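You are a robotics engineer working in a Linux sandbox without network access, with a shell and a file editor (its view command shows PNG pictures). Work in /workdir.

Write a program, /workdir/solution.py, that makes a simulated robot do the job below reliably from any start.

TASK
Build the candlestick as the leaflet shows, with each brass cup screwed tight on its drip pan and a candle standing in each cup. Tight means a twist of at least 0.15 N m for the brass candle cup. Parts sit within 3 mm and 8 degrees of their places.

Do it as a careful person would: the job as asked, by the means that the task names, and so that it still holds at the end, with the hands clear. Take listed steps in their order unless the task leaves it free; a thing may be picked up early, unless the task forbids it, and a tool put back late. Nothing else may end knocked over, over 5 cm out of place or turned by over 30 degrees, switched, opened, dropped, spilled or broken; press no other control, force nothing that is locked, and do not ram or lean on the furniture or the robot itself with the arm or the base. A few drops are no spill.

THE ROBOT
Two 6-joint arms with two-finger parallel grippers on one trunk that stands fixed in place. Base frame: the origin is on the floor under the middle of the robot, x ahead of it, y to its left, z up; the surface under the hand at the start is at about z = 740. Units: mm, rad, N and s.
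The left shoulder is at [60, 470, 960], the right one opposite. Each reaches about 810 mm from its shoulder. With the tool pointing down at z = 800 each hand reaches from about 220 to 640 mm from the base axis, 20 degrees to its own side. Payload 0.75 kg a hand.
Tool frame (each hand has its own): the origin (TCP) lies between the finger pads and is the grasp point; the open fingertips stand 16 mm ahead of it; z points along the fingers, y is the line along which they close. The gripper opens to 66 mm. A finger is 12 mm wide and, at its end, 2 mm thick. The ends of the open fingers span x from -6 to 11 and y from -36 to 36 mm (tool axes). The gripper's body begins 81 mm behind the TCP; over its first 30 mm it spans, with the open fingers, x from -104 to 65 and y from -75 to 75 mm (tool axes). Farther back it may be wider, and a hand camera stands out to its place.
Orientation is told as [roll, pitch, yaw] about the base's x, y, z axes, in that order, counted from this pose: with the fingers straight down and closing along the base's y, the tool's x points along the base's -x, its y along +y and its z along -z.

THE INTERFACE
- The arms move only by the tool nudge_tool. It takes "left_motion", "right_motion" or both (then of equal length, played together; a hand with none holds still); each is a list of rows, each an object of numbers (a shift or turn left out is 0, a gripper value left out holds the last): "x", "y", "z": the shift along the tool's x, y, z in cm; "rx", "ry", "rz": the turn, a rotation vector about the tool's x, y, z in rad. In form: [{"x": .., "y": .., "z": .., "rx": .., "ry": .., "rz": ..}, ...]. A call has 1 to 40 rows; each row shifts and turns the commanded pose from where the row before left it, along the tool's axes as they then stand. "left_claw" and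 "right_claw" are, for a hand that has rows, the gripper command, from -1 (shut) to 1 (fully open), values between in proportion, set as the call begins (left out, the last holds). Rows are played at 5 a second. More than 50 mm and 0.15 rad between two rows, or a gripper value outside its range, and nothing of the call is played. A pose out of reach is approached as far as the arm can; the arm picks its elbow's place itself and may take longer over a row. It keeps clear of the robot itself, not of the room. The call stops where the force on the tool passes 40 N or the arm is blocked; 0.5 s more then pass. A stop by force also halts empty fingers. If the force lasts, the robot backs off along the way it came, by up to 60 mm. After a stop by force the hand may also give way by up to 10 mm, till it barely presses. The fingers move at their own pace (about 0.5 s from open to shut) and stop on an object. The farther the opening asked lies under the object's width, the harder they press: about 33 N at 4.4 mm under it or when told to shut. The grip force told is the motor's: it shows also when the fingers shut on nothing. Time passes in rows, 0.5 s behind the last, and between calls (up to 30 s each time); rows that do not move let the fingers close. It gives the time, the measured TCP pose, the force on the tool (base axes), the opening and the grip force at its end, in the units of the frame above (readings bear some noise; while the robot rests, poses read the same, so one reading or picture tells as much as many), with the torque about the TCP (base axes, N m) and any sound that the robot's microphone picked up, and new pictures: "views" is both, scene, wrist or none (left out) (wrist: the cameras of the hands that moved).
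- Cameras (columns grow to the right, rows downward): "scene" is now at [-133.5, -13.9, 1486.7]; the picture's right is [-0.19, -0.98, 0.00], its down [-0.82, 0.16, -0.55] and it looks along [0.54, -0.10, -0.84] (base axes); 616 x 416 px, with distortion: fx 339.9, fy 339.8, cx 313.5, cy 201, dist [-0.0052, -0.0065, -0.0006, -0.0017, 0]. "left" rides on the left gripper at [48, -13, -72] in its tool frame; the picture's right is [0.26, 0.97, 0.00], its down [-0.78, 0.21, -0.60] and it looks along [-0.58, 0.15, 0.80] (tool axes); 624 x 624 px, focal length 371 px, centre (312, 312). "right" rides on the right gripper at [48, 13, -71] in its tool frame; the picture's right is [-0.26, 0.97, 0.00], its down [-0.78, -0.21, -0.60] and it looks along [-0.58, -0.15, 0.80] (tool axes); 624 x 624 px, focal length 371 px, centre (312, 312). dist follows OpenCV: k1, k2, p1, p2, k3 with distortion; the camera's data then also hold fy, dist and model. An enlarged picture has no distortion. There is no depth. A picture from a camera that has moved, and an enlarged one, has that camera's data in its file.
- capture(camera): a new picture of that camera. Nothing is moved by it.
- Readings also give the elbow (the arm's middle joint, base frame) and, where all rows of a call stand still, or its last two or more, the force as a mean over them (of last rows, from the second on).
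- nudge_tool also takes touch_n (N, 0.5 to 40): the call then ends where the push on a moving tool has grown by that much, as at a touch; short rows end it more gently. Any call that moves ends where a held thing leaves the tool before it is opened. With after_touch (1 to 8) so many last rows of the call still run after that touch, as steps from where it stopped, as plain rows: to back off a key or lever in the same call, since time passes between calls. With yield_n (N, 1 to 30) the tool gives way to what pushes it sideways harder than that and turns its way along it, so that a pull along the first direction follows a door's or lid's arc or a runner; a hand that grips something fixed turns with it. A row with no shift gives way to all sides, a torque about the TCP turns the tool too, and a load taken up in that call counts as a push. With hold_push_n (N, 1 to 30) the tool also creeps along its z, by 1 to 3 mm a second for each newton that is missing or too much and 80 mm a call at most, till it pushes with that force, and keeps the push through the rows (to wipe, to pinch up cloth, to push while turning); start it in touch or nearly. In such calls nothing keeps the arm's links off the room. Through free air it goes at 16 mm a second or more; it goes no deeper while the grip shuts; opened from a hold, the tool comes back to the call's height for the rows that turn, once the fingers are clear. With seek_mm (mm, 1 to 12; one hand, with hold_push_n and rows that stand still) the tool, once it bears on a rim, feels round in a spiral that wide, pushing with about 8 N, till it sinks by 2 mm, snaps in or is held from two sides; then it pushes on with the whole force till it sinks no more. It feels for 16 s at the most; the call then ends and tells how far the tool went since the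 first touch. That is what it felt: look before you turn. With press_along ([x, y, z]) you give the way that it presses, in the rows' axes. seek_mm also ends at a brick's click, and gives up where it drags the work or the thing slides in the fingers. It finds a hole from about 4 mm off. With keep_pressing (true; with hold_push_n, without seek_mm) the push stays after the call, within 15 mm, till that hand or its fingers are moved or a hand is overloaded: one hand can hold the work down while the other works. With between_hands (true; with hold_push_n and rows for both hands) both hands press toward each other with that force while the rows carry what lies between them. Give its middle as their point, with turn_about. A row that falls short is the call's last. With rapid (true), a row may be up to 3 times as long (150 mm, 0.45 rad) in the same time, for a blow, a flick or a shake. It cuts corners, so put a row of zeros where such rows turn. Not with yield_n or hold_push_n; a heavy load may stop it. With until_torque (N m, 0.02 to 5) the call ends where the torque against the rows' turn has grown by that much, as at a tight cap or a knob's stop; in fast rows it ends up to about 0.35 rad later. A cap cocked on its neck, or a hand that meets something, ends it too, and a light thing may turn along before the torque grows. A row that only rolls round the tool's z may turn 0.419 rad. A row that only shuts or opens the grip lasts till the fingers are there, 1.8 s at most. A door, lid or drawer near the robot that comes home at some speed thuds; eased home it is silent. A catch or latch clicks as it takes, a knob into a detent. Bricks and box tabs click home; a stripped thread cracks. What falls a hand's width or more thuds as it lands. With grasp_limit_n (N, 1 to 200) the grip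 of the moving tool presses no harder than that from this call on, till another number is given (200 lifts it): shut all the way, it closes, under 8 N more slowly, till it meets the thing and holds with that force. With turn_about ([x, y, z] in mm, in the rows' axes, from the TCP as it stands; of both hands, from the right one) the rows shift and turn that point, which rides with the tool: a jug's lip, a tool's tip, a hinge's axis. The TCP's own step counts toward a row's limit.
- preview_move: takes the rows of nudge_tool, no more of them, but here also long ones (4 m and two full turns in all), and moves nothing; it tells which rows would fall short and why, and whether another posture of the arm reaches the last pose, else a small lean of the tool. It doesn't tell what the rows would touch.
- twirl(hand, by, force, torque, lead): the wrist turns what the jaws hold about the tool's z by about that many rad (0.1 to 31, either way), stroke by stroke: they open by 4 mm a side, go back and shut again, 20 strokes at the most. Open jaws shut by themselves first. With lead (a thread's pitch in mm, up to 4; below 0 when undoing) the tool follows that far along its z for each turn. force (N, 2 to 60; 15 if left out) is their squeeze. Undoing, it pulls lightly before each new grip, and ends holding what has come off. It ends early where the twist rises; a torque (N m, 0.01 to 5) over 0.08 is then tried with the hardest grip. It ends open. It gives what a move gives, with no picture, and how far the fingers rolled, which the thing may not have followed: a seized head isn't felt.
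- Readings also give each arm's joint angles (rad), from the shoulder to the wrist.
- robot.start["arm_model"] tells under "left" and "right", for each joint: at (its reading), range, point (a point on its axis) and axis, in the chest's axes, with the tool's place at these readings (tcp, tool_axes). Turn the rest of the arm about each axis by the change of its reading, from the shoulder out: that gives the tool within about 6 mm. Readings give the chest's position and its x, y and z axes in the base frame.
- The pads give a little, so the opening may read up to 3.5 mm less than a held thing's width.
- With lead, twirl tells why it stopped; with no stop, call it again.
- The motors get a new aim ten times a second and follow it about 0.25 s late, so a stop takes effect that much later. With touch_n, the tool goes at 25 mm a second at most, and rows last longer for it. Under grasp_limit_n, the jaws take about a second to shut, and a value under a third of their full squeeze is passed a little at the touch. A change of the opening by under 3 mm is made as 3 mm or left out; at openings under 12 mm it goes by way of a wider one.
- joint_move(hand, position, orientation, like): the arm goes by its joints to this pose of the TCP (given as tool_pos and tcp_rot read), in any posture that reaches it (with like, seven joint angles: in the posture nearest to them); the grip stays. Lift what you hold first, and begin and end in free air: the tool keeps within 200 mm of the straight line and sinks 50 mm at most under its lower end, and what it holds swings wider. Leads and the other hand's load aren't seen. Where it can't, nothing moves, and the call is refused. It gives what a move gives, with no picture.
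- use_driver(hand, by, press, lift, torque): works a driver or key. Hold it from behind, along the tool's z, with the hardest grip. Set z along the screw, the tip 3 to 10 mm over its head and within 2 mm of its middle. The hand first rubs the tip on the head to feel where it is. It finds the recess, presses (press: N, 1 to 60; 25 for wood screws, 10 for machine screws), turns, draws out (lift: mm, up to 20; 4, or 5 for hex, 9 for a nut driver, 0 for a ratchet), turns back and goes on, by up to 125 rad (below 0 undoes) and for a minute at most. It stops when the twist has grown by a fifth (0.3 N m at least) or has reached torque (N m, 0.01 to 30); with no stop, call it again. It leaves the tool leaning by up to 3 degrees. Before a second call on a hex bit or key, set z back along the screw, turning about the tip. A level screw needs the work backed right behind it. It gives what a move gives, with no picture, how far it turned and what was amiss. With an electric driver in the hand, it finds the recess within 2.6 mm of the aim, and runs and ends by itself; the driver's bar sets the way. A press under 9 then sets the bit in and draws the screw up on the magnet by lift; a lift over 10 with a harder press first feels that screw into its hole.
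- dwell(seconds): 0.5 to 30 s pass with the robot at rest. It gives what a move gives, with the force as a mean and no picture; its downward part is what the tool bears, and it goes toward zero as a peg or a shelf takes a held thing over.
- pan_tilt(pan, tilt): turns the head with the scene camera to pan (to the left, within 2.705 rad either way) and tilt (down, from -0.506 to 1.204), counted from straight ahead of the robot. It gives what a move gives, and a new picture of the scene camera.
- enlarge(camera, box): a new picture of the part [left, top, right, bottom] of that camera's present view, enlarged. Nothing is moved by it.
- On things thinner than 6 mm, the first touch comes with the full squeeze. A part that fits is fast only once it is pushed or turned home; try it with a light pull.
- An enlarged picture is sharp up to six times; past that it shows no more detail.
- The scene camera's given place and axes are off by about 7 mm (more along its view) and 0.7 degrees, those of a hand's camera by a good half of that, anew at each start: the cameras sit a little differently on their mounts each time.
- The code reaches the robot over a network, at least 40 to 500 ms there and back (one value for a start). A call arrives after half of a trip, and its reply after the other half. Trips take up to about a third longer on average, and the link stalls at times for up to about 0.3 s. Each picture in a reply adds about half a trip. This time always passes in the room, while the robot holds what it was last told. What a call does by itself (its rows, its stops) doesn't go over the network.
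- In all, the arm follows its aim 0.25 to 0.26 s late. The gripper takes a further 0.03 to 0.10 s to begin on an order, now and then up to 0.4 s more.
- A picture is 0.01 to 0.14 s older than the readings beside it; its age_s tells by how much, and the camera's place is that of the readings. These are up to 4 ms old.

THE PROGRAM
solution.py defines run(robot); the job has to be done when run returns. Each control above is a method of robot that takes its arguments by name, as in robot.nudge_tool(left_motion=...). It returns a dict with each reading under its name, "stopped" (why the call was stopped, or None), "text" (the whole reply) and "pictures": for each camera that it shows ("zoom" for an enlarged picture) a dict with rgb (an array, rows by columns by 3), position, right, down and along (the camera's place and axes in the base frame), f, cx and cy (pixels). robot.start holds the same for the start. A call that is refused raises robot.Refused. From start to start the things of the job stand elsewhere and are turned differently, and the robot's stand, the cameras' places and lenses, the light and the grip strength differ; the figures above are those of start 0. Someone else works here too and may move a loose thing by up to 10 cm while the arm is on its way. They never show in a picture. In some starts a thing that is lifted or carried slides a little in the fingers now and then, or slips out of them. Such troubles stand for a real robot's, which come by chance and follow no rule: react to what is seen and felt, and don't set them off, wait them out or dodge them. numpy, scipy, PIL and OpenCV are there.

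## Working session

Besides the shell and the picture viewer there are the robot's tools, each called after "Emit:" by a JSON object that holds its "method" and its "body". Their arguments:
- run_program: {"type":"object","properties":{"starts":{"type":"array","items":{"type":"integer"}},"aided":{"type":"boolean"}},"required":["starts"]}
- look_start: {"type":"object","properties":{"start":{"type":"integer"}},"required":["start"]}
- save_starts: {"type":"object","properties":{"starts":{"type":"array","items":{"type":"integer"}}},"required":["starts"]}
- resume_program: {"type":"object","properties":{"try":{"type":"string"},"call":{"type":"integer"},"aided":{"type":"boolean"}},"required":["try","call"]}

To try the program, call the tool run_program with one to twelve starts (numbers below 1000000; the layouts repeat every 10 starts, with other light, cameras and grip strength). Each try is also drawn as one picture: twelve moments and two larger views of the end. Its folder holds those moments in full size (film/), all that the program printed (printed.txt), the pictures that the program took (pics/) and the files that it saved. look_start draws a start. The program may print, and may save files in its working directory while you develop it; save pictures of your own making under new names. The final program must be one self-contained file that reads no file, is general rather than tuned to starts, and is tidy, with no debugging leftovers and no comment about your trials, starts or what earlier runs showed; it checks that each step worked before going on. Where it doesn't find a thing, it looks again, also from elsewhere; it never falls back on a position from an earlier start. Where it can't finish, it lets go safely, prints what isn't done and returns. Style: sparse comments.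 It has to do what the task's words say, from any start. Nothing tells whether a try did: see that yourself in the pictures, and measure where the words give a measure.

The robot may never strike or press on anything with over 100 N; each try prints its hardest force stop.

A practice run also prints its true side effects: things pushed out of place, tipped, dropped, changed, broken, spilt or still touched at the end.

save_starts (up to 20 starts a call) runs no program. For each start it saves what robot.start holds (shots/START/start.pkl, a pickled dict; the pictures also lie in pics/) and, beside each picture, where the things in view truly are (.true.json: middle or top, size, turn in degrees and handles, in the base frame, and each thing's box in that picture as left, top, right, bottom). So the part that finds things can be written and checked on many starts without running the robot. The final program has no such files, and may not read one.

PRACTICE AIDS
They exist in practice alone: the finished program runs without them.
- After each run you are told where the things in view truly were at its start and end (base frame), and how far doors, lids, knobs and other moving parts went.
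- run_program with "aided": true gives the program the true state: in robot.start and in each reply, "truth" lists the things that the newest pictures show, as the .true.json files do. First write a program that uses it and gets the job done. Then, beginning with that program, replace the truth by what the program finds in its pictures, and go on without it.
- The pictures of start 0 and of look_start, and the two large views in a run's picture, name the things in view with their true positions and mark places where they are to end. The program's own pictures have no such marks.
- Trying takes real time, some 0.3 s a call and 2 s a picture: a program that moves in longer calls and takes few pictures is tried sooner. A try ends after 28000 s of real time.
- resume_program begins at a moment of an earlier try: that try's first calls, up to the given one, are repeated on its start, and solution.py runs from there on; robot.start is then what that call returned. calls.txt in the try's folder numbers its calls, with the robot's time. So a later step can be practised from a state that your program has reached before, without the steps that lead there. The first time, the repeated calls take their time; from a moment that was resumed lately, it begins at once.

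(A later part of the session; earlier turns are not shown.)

```bash
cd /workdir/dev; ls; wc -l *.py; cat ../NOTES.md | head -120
```

```text
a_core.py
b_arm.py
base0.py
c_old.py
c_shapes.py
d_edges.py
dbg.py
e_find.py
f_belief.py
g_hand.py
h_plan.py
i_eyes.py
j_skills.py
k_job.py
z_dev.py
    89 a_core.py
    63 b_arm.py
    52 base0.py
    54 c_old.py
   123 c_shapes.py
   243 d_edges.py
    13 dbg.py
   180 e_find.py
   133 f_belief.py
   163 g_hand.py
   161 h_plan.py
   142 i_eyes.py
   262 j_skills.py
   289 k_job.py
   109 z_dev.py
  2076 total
```

```bash
cd /workdir/dev; cat a_core.py b_arm.py c_shapes.py
```

```text
"""Builds the candlestick: foot, ball, long arm, spacer, short arm, pans, cups, candles."""
import cv2
import numpy as np
from scipy.interpolate import CubicSpline
from scipy.spatial import cKDTree
from scipy.spatial.transform import Rotation

TABLE = 740.0
UP = np.array([0.0, 0.0, 1.0])
HANDS = ("left", "right")


# ---------------------------------------------------------------- geometry

def rot_x(a):
    c, s = np.cos(a), np.sin(a)
    return np.array([[1, 0, 0], [0, c, -s], [0, s, c]])


def rot_y(a):
    c, s = np.cos(a), np.sin(a)
    return np.array([[c, 0, s], [0, 1, 0], [-s, 0, c]])


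def rot_z(a):
    c, s = np.cos(a), np.sin(a)
    return np.array([[c, -s, 0], [s, c, 0], [0, 0, 1]])


def rot_exp(w):
    return cv2.Rodrigues(np.asarray(w, float))[0]


def rot_log(R):
    return Rotation.from_matrix(R).as_rotvec()


def frame(p=(0, 0, 0), R=None):
    T = np.eye(4)
    T[:3, 3] = p
    if R is not None:
        T[:3, :3] = R
    return T


def inv(T):
    return frame(-T[:3, :3].T @ T[:3, 3], T[:3, :3].T)


def apply(T, X):
    return np.asarray(X, float) @ T[:3, :3].T + T[:3, 3]


def twist(v):
    return frame(v[:3], rot_exp(v[3:]))


def untwist(T):
    return np.r_[T[:3, 3], rot_log(T[:3, :3])]


def shifted(T, d):
    return frame(T[:3, 3] + d, T[:3, :3])


def blend(A, B, s):
    w = rot_log(A[:3, :3].T @ B[:3, :3])
    return frame(A[:3, 3] + s * (B[:3, 3] - A[:3, 3]), A[:3, :3] @ rot_exp(s * w))


def norm(v):
    return float(np.linalg.norm(v))


def unit(v):
    return np.asarray(v, float) / max(norm(v), 1e-9)


def wrap(a, period=2 * np.pi):
    return (a + period / 2) % period - period / 2


def heading(v):
    return float(np.arctan2(v[1], v[0]))


def flat(az):
    return np.array([np.cos(az), np.sin(az), 0.0])


# ---------------------------------------------------------------- kinematics

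SHOULDER = {"left": np.array([60.0, 470.0, 960.0]), "right": np.array([60.0, -470.0, 960.0])}
UPPER, FORE, WRIST = 305.9, 300.0, 200.0
ELBOW_OFFSET = 0.1974
DOWNWARD = np.diag([-1.0, 1.0, -1.0])
FLANGE = rot_y(np.pi / 2)
LOWEST = np.array([-2.6, -2.9, 0.22, -2.5, 0.22, -2.9])
HIGHEST = np.array([2.6, -0.18, 2.75, 2.5, 2.1, 2.9])


def turns(axis, angles):
    """Rotation matrices about one coordinate axis, for an array of angles."""
    i, j = (axis + 1) % 3, (axis + 2) % 3
    R = np.zeros(np.shape(angles) + (3, 3))
    R[..., axis, axis] = 1
    R[..., i, i] = R[..., j, j] = np.cos(angles)
    R[..., j, i] = np.sin(angles)
    R[..., i, j] = -R[..., j, i]
    return R


def frames(p, R):
    T = np.zeros(np.broadcast_shapes(np.shape(p)[:-1], np.shape(R)[:-2]) + (4, 4))
    T[..., :3, :3], T[..., :3, 3], T[..., 3, 3] = R, p, 1
    return T


def links(hand, q):
    """Elbow, wrist centre and tool frame for joint angles (swing, upper arm, elbow, roll, pitch, roll)."""
    swing = turns(2, q[..., 0])
    elbow = SHOULDER[hand] + UPPER * (swing @ turns(1, q[..., 1]))[..., 0]
    fore = swing @ turns(1, q[..., 1] + q[..., 2])
    wrist = elbow + FORE * fore[..., 0]
    R = fore @ turns(0, q[..., 3]) @ turns(1, q[..., 4]) @ turns(0, q[..., 5]) @ FLANGE
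    return elbow, wrist, frames(wrist + WRIST * R[..., 2], R)


def forward(hand, q):
    return links(hand, q)[2]


def backward(hand, T):
    """Joint angles for tool frames; out of reach the elbow comes out straight."""
    w = T[..., :3, 3] - WRIST * T[..., :3, 2] - SHOULDER[hand]
    far = np.linalg.norm(w, axis=-1)
    d = np.clip(far, 50, UPPER + FORE - 1e-3)
    swing = np.arctan2(w[..., 1], w[..., 0])
    upper = -np.arcsin(w[..., 2] / far) - np.arccos((UPPER ** 2 + d ** 2 - FORE ** 2) / (2 * UPPER * d))
    bend = np.arccos((d ** 2 - UPPER ** 2 - FORE ** 2) / (2 * UPPER * FORE))
    M = turns(1, -upper - bend) @ turns(2, -swing) @ T[..., :3, :3] @ FLANGE.T
    return np.stack([swing, upper, bend, np.arctan2(M[..., 1, 0], -M[..., 2, 0]),
                     np.arccos(np.clip(M[..., 0, 0], -1, 1)), np.arctan2(M[..., 0, 1], M[..., 0, 2])], -1)


def leeway(q):
    """Distance to the nearest joint limit; below zero the posture is not used."""
    return np.minimum(q - LOWEST, HIGHEST - q).min(-1)


def read_pose(reply, hand):
    return frame(reply[hand + "_tool_pos"], Rotation.from_euler("xyz", reply[hand + "_tcp_rot"]).as_matrix() @ DOWNWARD)

# ---------------------------------------------------------------- shapes of the parts

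IRON, BRASS, WAX, STEEL, BLACK, LINE = range(6)


def ring(r, z, n=32, x=0.0, phase=0.0):
    a = phase + np.arange(n) * 2 * np.pi / n
    return np.stack([x + r * np.cos(a), r * np.sin(a), np.full(n, float(z))], 1)


def square(side, z):
    return ring(side / np.sqrt(2), z, 4, phase=np.pi / 4)


def lathe(profile, n=32, x=0.0):
    return np.vstack([ring(r, z, n, x) for r, z in profile])


def balls(centres, r):
    return np.c_[centres, np.full(len(centres), float(r))]


def column(r, low, high, x=0.0):
    return balls([(x, 0, z) for z in np.linspace(low, high, int((high - low) / r) + 2)], r)


class Shape:
    """Convex pieces (points, stuff) and inner outlines (points, piece, side they show on, near or far half, pixels per mm needed)."""

    def __init__(self, pieces, loops=()):
        self.V = np.vstack([p[0] for p in list(pieces) + list(loops)])
        ends = np.cumsum([0] + [len(p[0]) for p in list(pieces) + list(loops)])
        spans = list(zip(ends[:-1], ends[1:]))
        self.pieces = [(a, b, p[1]) for (a, b), p in zip(spans, pieces)]
        self.loops = [(a, b) + tuple(p[1:]) for (a, b), p in zip(spans[len(pieces):], loops)]
        self.middle = (self.V.min(0) + self.V.max(0)) / 2
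        self.radius = float(np.linalg.norm(self.V - self.middle, axis=1).max())
        self.stuff = pieces[0][1]


class Kind:
    """A kind of part: its shape, spheres that cover it, its turn symmetry (0: round) and where the fingers take it.

    grip is (height on the axis, how far ahead of the TCP that point lies, width, turns of the closing line in degrees).
    """

    def __init__(self, name, shape, spheres, symmetry, grip, count=1, side=None):
        self.name, self.shape, self.spheres, self.symmetry = name, shape, np.vstack(spheres), symmetry
        self.grip, self.count, self.side = grip, count, side
        self.height = float(shape.V[:, 2].max())


def stud(top, length, x=0.0):
    return lathe([(2.89, top - length), (2.89, top - 1.0), (2.09, top)], 12, x), STEEL


def arm_kind(name, low, high, reach, seat, top, path, grip):
    """The origin is under the hub; the path is the middle line of one strap."""
    pieces = [(lathe([(10.5, 0), (12.9, 2.36), (12.9, high - low - 1.6), (11.3, high - low)], 24), IRON)]
    path = np.array(path) - [0, low]
    k = np.r_[0, np.cumsum(np.linalg.norm(np.diff(path, axis=0), axis=1) ** 0.5)]
    line = CubicSpline(k, path, bc_type="natural")(np.linspace(0, k[-1], 13))
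    along = np.gradient(line, axis=0, edge_order=2)
    across = along[:, ::-1] * [-1, 1] / np.linalg.norm(along, axis=1)[:, None]
    seat, top = seat - low, top - low
    spheres = [column(13.5, 7, high - low - 7)]
    for s in (1, -1):
        cuts = [[[s * q[0], y, q[1]] for q in (p + 2.24 * n, p - 2.24 * n) for y in (-7.8, 7.8)] for p, n in zip(line, across)]
        pieces += [(np.array(a + b), IRON) for a, b in zip(cuts, cuts[1:])]
        pieces += [(lathe([(7.8, seat - 7.1), (11.9, seat - 3.1), (11.9, seat)], 24, s * reach), IRON), stud(top, top - seat, s * reach)]
        spheres += [balls(np.c_[s * line[1:, 0], np.zeros(12), line[1:, 1]], 8.5),
                    [(s * reach, 0, seat - 5, 12), (s * reach, 0, top - 5, 5)]]
    kind = Kind(name, Shape(pieces, [(square(10.84, high - low), 0, 1, 0, 0)]), spheres, 2, grip, side=8.0)
    kind.reach, kind.seat, kind.hub, kind.stud = reach, seat, high - low, top - seat
    return kind


ROUND = range(0, 360, 15)
POST_TOP, POST_SQUARE, POST_BASE = 157.4, 138.0, 22.0
FOOT = Kind("foot", Shape([(lathe([(63.2, 0), (62.7, 6.9), (45, 14.0), (25, 19.9), (12, POST_BASE)], 48), IRON),
                           (np.vstack([square(9.63, POST_BASE), square(9.63, POST_SQUARE), square(5.62, 143.1)]), IRON),
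                           stud(POST_TOP, 14.3)]),
            [balls(ring(50, -2, 20), 14.5), balls(ring(28, -2, 8), 22), [(0, 0, 0, 24)], column(7, 26, 151)],
            4, (70, 0, 9.6, range(0, 360, 90)))
BALL = Kind("ball", Shape([(lathe([(14.3, 0), (17.1, 5), (19.3, 10), (20.2, 15), (20.8, 20), (20.2, 25), (19.6, 30),
                                   (16.3, 37.4), (7.7, 40)]), IRON)], [(square(10.8, 40), 0, 1, 0, 0)]),
            [[(0, 0, 20, 22)]], 4, (20, 10, 41, ROUND), side=20.6)
SPACER = Kind("spacer", Shape([(lathe(zip((11, 12.5, 13.1, 13.3, 13.5, 13.3, 13.1, 12.5, 11), np.linspace(0, 34, 9)), 8), BRASS)],
                              [(square(10.85, 34), 0, 1, 0, 0)]),
              [column(14, 8, 26)], 4, (18, 6, 25, np.arange(22.5, 360, 45)), side=12.4)
LONG = arm_kind("long arm", 30.04, 46.6, 117.9, 44.55, 57.4, [(10, 38.6), (25, 36), (45, 21.6), (65, 7.5), (85, 2.7), (105.3, 9),
                                                              (114.7, 22), (118, 39)], (8.5, 9, 25.8, (0, 180)))
SHORT = arm_kind("short arm", 22.04, 54.6, 81.9, 34.7, 47.2, [(10, 30.9), (20, 28.2), (34, 15), (47, 5.1), (60, 1.9), (75.7, 9),
                                                              (80.4, 19), (82.2, 30)], (24, 8, 25.8, ROUND))
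PAN = Kind("pan", Shape([(lathe([(14, 0), (25.05, 2.8), (26.1, 10.8)]), IRON)],
                        [(ring(24.5, 10.8), 0, 1, 0, 2), (ring(26.1, 10.8), 0, 1, 1, 2), (ring(23.6, 4.55), 0, 1, -1, 0),
                         (ring(3.63, 2.9, 12), 0, 1, 0, 0)]),
           [balls(ring(18, 5, 10), 9), [(0, 0, 2, 9)]], 0, (8, 11.5, 52, ROUND), 5)
CUP = Kind("cup", Shape([(lathe([(10.3, 0), (10.3, 6.9)], 24), BRASS), (lathe([(10.3, 6.9), (13.1, 11.9), (13.3, 34.4)], 24), BRASS)],
                        [(ring(12, 34.4, 24), 1, 1, 0, 0)]),
           [column(14, 9, 26)], 0, (24, 6.5, 26.5, ROUND), 5, side=13.3)
CANDLE = Kind("candle", Shape([(lathe([(9, 0), (10.4, 4), (10.4, 71.9), (4.1, 78.9)], 24), WAX)], [(ring(10.4, 71.9, 24), 0, 1, 1, 0)]),
              [column(11, 8, 72), [(0, 0, 82, 4)]], 0, (58, 2, 20.8, ROUND), 5, side=10.4)
KINDS = (FOOT, BALL, LONG, SPACER, SHORT, PAN, CUP, CANDLE)


def section(z, back, front, inner, outer):
    return [[x, y, z] for x in (back, front) for y in (inner, outer)]


def jaws(width, *sections):
    return Shape([(np.array(sum(piece, [])) * [1, s, 1] + [0, s * width / 2, 0], BLACK) for s in (1, -1) for piece in sections])


def blades(width):
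    return jaws(width, (section(16, -5, 5, -0.05, 1.5), [[-23.7, 4.9, -38], [14.8, 4.9, -38], [16.3, 23.5, -38], [-23.7, 23.5, -38]]))


def roots(width):
    return jaws(width, (section(-36, -23, 15, 4.5, 24), section(-40, -24.5, 18, 4.5, 27), section(-47, -26.5, 21, 4.5, 30),
                        section(-54, -29, 21, 5, 31), section(-60, -31, 17, 5, 32)),
                (section(-60, -31, 17, 5, 32), section(-78, -31, 15, 5, 32)))
```

```bash
cd /workdir/dev; cat f_belief.py g_hand.py
```

```text
# ---------------------------------------------------------------- one Kalman filter over hands, cameras and parts

def adjoint(T):
    A = np.kron(np.eye(2), T[:3, :3])
    A[:3, 3:] = np.cross(T[:3, 3], T[:3, :3].T).T
    return A


def variances(*sigmas):
    return np.diag(np.square(sigmas))


class Belief:
    def __init__(self):
        self.P, self.nodes = np.zeros((0, 0)), []

    def add(self, node, size):
        self.nodes.append(node)
        self.P = np.pad(self.P, (0, size))
        return slice(len(self.P) - size, len(self.P))

    def between(self, viewer, node):
        """Frame of the node in the viewer's, its Jacobian and its covariance."""
        T = inv(viewer.T) @ node.T
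        A = node.jacobian() - adjoint(inv(T)) @ viewer.jacobian()
        return T, A, A @ self.P @ A.T

    def fuse(self, viewer, node, fit, noise, gate=np.inf):
        T, A, S = self.between(viewer, node)
        gain = np.linalg.inv(np.eye(6) + fit.H @ (S + noise))
        pull = gain @ (fit.H @ untwist(inv(T) @ fit.T) + fit.v)
        if pull @ (S + noise) @ pull > gate:
            return False
        PA = self.P @ A.T
        for n in self.nodes:
            n.correct(PA[n.at] @ pull)
        self.P -= PA @ gain @ fit.H @ PA.T
        self.P = (self.P + self.P.T) / 2
        return True


class Node:
    """A frame told in its parent's, or in the base frame."""

    def __init__(self, belief, parent, local, cov):
        self.belief, self.at = belief, belief.add(self, 6)
        self.put(parent, local, cov)

    def put(self, parent, local, cov):
        self.parent, self.local = parent, local
        self.belief.P[self.at] = self.belief.P[:, self.at] = 0
        self.loosen(cov)

    def loosen(self, cov):
        self.belief.P[self.at, self.at] += cov

    def forget(self, keep, cov):
        """Lets an error that wanders with the posture decay towards zero."""
        self.local = twist(keep * untwist(self.local))
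        self.belief.P[self.at] *= keep
        self.belief.P[:, self.at] *= keep
        self.loosen((1 - keep ** 2) * cov)

    def correct(self, d):
        self.local = self.local @ twist(d)

    @property
    def T(self):
        return self.local if self.parent is None else self.parent.T @ self.local

    def jacobian(self):
        J = np.zeros((6, len(self.belief.P))) if self.parent is None else adjoint(inv(self.local)) @ self.parent.jacobian()
        J[:, self.at] += np.eye(6)
        return J


class Linkage:
    """An arm whose joints' zeros and whose shoulder lie a little off."""

    def __init__(self, belief, hand):
        self.belief, self.hand, self.at = belief, hand, belief.add(self, 9)
        self.q, self.bias = np.zeros(6), np.zeros(9)
        belief.P[self.at, self.at] = variances(0.02, 0.006, 0.008, 0.05, 0.03, 0.05, 4, 4, 3)

    def correct(self, d):
        self.bias = self.bias + d

    def pose(self, q):
        T = forward(self.hand, q + self.bias[:6])
        T[..., :3, 3] += self.bias[6:]
        return T

    def solve(self, T):
        return backward(self.hand, frames(T[..., :3, 3] - self.bias[6:], T[..., :3, :3])) - self.bias[:6]

    @property
    def T(self):
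        return self.pose(self.q)

    def jacobian(self):
        J, T = np.zeros((6, len(self.belief.P))), self.T
        D = inv(T) @ self.pose(self.q + 1e-6 * np.eye(6))
        J[:, self.at] = np.c_[np.c_[D[:, :3, 3], D[:, 2, 1], D[:, 0, 2], D[:, 1, 0]].T / 1e-6, np.r_[T[:3, :3].T, np.zeros((3, 3))]]
        return J


class Part(Node):
    """A part: on the table (no parent), in a hand, or on the candlestick."""

    def __init__(self, belief, kind):
        super().__init__(belief, None, np.eye(4), np.zeros((6, 6)))
        self.kind, self.known, self.mounted, self.turn_known = kind, False, False, False

    def lay(self, T, shift, turn):
        self.put(None, T, in_own_axes(T, (shift, shift, 0.15, 0.003, 0.003, turn if self.kind.symmetry or rest_of(T) == LYING else 0.003)))
        self.known, self.mounted = True, False

    @property
    def spheres(self):
        return spheres_at(self.kind, self.T)

    @property
    def middle(self):
        return apply(self.T, self.kind.shape.middle)


def model_noise(view, shape, T):
    """What a fit may be off by, because the shape is known only so well."""
    sight = T[:3, :3].T @ apply(T, shape.middle)
    error = 0.1 + 0.3 * norm(sight) / view.f
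    depth = np.r_[sight * error / shape.radius, 0, 0, 0]
    return variances(*[error] * 3, *[1.5 * error / shape.radius] * 3) + np.outer(depth, depth)

# ---------------------------------------------------------------- moving a hand

class Trouble(Exception):
    """A step did not go as planned."""


SLACK = variances(0.3, 0.3, 0.3, 0.0012, 0.0012, 0.0012)


class Hand:
    """Plays joint paths as rows, with the joints' friction fed forward."""

    def __init__(self, robot, belief, name):
        self.robot, self.name, self.held = robot, name, None
        self.linkage = Linkage(belief, name)
        self.flange = Node(belief, self.linkage, frame((2.7, 0, 0)), variances(1.5, 1.5, 1.5, 0.005, 0.005, 0.005))
        self.tool = Node(belief, self.flange, np.eye(4), SLACK)
        self.command = read_pose(robot.start, name)
        mount = inv(self.command @ self.flange.local) @ View.of(robot.start["pictures"][name]).T
        self.camera = Node(belief, self.tool, mount, variances(5, 5, 7, 0.006, 0.006, 0.006))
        self.side, self.trim, self.opening = np.zeros(6, int), np.zeros(6), 66.0
        self.read(robot.start)

    def read(self, reply):
        self.reply, self.width = reply, reply[self.name + "_gripper_width"]
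        q = backward(self.name, read_pose(reply, self.name))
        self.tool.forget(np.exp(-norm(q - self.q) / 0.6), SLACK)
        self.linkage.q = q

    @property
    def q(self):
        return self.linkage.q

    @property
    def T(self):
        return self.tool.T

    def pose(self, q):
        return self.linkage.pose(q) @ self.flange.local @ self.tool.local

    def solve(self, T):
        return self.linkage.solve(T @ inv(self.flange.local @ self.tool.local))

    def lead(self, q, side):
        """How far the command has to lead each joint while it goes up (side 1) or down (side 0)."""
        reach = UPPER * np.cos(q[1]) + FORE * np.cos(q[1] + q[2])
        leads = np.array([[-2.3, -3 - 0.085 * reach, -13.5, -2.5, -4, -3], [2.3, 1.5, 1.5, 2.5, 1, 3]]) / 1000
        return leads[side, np.arange(6)] + self.trim

    def timed(self, path, pace):
        """The joint path cut into rows, eased at both ends."""
        path = np.vstack([self.q] + list(path))
        dense = np.vstack([np.linspace(a, b, int(np.abs(b - a).max() / 0.05) + 2) for a, b in zip(path, path[1:])])
        T = forward(self.name, dense)
        turn = np.linalg.norm(np.diff(T[:, :3, :3], axis=0), axis=(1, 2)) / np.sqrt(2)
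        effort = np.maximum(np.linalg.norm(np.diff(T[:, :3, 3], axis=0), axis=1) / 42, turn / 0.135)
        total = np.r_[0, np.cumsum(np.maximum(effort, np.abs(np.diff(dense, axis=0)).max(1) / 0.17) + 1e-9)] / pace
        steps = np.ones(int(total[-1] + 0.8) + 1)
        steps[0] *= 0.6
        steps[-1] *= 0.3
        at = np.cumsum(steps) * total[-1] / steps.sum()
        return np.stack([np.interp(at, total, dense[:, j]) for j in range(6)], 1)

    def rows_to(self, T):
        move = untwist(inv(self.command) @ T)
        count, rows, start = int(max(norm(move[:3]) / 49, norm(move[3:]) / 0.148)) + 1, [], self.command
        for k in range(1, count + 1):
            following = blend(start, T, k / count)
            d = untwist(inv(self.command) @ following) * [0.1, 0.1, 0.1, 1, 1, 1]
            rows.append(dict(zip(("x", "y", "z", "rx", "ry", "rz"), map(float, d))))
            self.command = following
        return rows

    def play(self, rows, opening=None, look=False, **options):
        self.opening = self.opening if opening is None else float(np.clip(opening, 0, 66))
        for first in range(0, len(rows), 40):
            views = {"views": "wrist"} if look and first + 40 >= len(rows) else {}
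            self.read(self.robot.nudge_tool(**{self.name + "_motion": rows[first:first + 40],
                                               self.name + "_claw": self.opening / 33 - 1}, **views, **options))
            if self.reply["stopped"]:
                self.command = read_pose(self.reply, self.name)
                break
        return self.reply["stopped"]

    def follow(self, path, pace=1.0, opening=None, look=False, free=True):
        """Goes through the joint path; in free air, what is missed at its end trims the leads."""
        u, last, moved, rows = backward(self.name, self.command), self.q, np.zeros(6, bool), []
        for q in self.timed(path, pace):
            going = np.abs(q - last) > 4e-4
            self.side, last = np.where(going, q > last, self.side), np.where(going, q, last)
            moved |= going
            rows += self.rows_to(forward(self.name, np.where(moved, q + self.lead(q, self.side), u)))
        stopped = self.play(rows + [{"z": 0.0}] * (2 if look else 1), opening, look)
        miss = q - self.q
        if stopped:
            raise Trouble("the %s hand was stopped: %s" % (self.name, stopped))
        if free:
            self.trim += moved * np.clip(miss, -0.03, 0.03)

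    def line(self, A, B):
        """Joint path of a straight move of the tool."""
        count = int(max(norm(B[:3, 3] - A[:3, 3]) / 12, norm(rot_log(A[:3, :3].T @ B[:3, :3])) / 0.08)) + 1
        return self.solve(np.array([blend(A, B, k / count) for k in range(1, count + 1)]))

    def go(self, T, pace=0.5, **options):
        path = self.line(self.T, T)
        if leeway(path).min() < -0.12:
            raise Trouble("a move is beyond the %s hand's reach" % self.name)
        self.follow(path, pace, **options)

    def grip(self, opening, look=False):
        self.play([{"z": 0.0}] * 3, opening, look)
        return self.width

    def step(self, dq, look=False):
        """A short move of the joints, on top of the present command."""
        side = np.where(np.abs(dq) > 3e-4, dq > 0, self.side)
        u = backward(self.name, self.command) + dq + self.lead(self.q, side) - self.lead(self.q, self.side)
        if side[1] > self.side[1]:
            u[1] = min(u[1], self.q[1] + dq[1] + 0.008)
        self.side = side
        start, end = self.command, forward(self.name, u)
        rows = self.rows_to(blend(start, end, 0.6)) + self.rows_to(end)
        if self.play(rows + [{"z": 0.0}], look=look):
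            raise Trouble("the %s hand was stopped: %s" % (self.name, self.reply["stopped"]))

    def descent(self, point, down, sideways):
        """The joint step that lowers a point of the tool and shifts it; the big joints are not reversed for a little."""
        dq = self.solve(shifted(self.T, -down * UP)) - self.q
        J = ((self.pose(self.q + 1e-5 * np.eye(6)) - self.T) @ np.r_[point, 1])[:, :3].T / 1e-5
        weights = np.array([0.2, 0, 0, 1, 1, 0])
        for j in (1, 2):
            if (dq[j] > 0) != self.side[j] and abs(J[2, j] * dq[j]) < 0.45 * down:
                dq[3 - j] += np.clip(dq[j] * J[2, j] / J[2, 3 - j], -0.005, 0.005)
                dq[j] = 0
                break
        miss, J = sideways[:2] - J[:2] @ dq, J[:2] * weights
        return dq + np.clip(J.T @ np.linalg.solve(J @ J.T + 100 * np.eye(2), miss) * weights, -0.02, 0.02)

    def sink(self, point, target, stride=3.5, within=None, give=6.0):
        """Lowers a point of the tool to the target in short steps, steering if `within` is given; false if it is held up."""
        lag = 0.0
        for _ in range(int((apply(self.T, point) - target)[2] / stride) + 5):
            miss = target - apply(self.T, point)
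            if miss[2] > -0.8 and (within is None or norm(miss[:2]) < within):
                break
            down = -miss[2] / np.ceil((-miss[2] - 0.79) / stride) if miss[2] <= -0.8 else 0.0
            self.step(self.descent(point, down, miss * (0.8 if within else 0)))
            lag = max(0.0, lag + down + (apply(self.T, point) - target)[2] + miss[2])
            if lag > give:
                return False
        return True

    def roll(self, angle, pace=1.0, rest=0, **options):
        """Turns the last joint alone."""
        count = int(abs(angle) / (0.41 * pace)) + 1
        self.command = self.command @ frame(R=rot_z(angle))
        self.side[5] = angle > 0
        self.play([{"rz": float(angle / count)}] * count + [{"z": 0.0}] * rest, **options)

    def felt_twist(self):
        return -float(np.dot(self.reply[self.name + "_wrist_torque"], self.T[:3, 2]))
```

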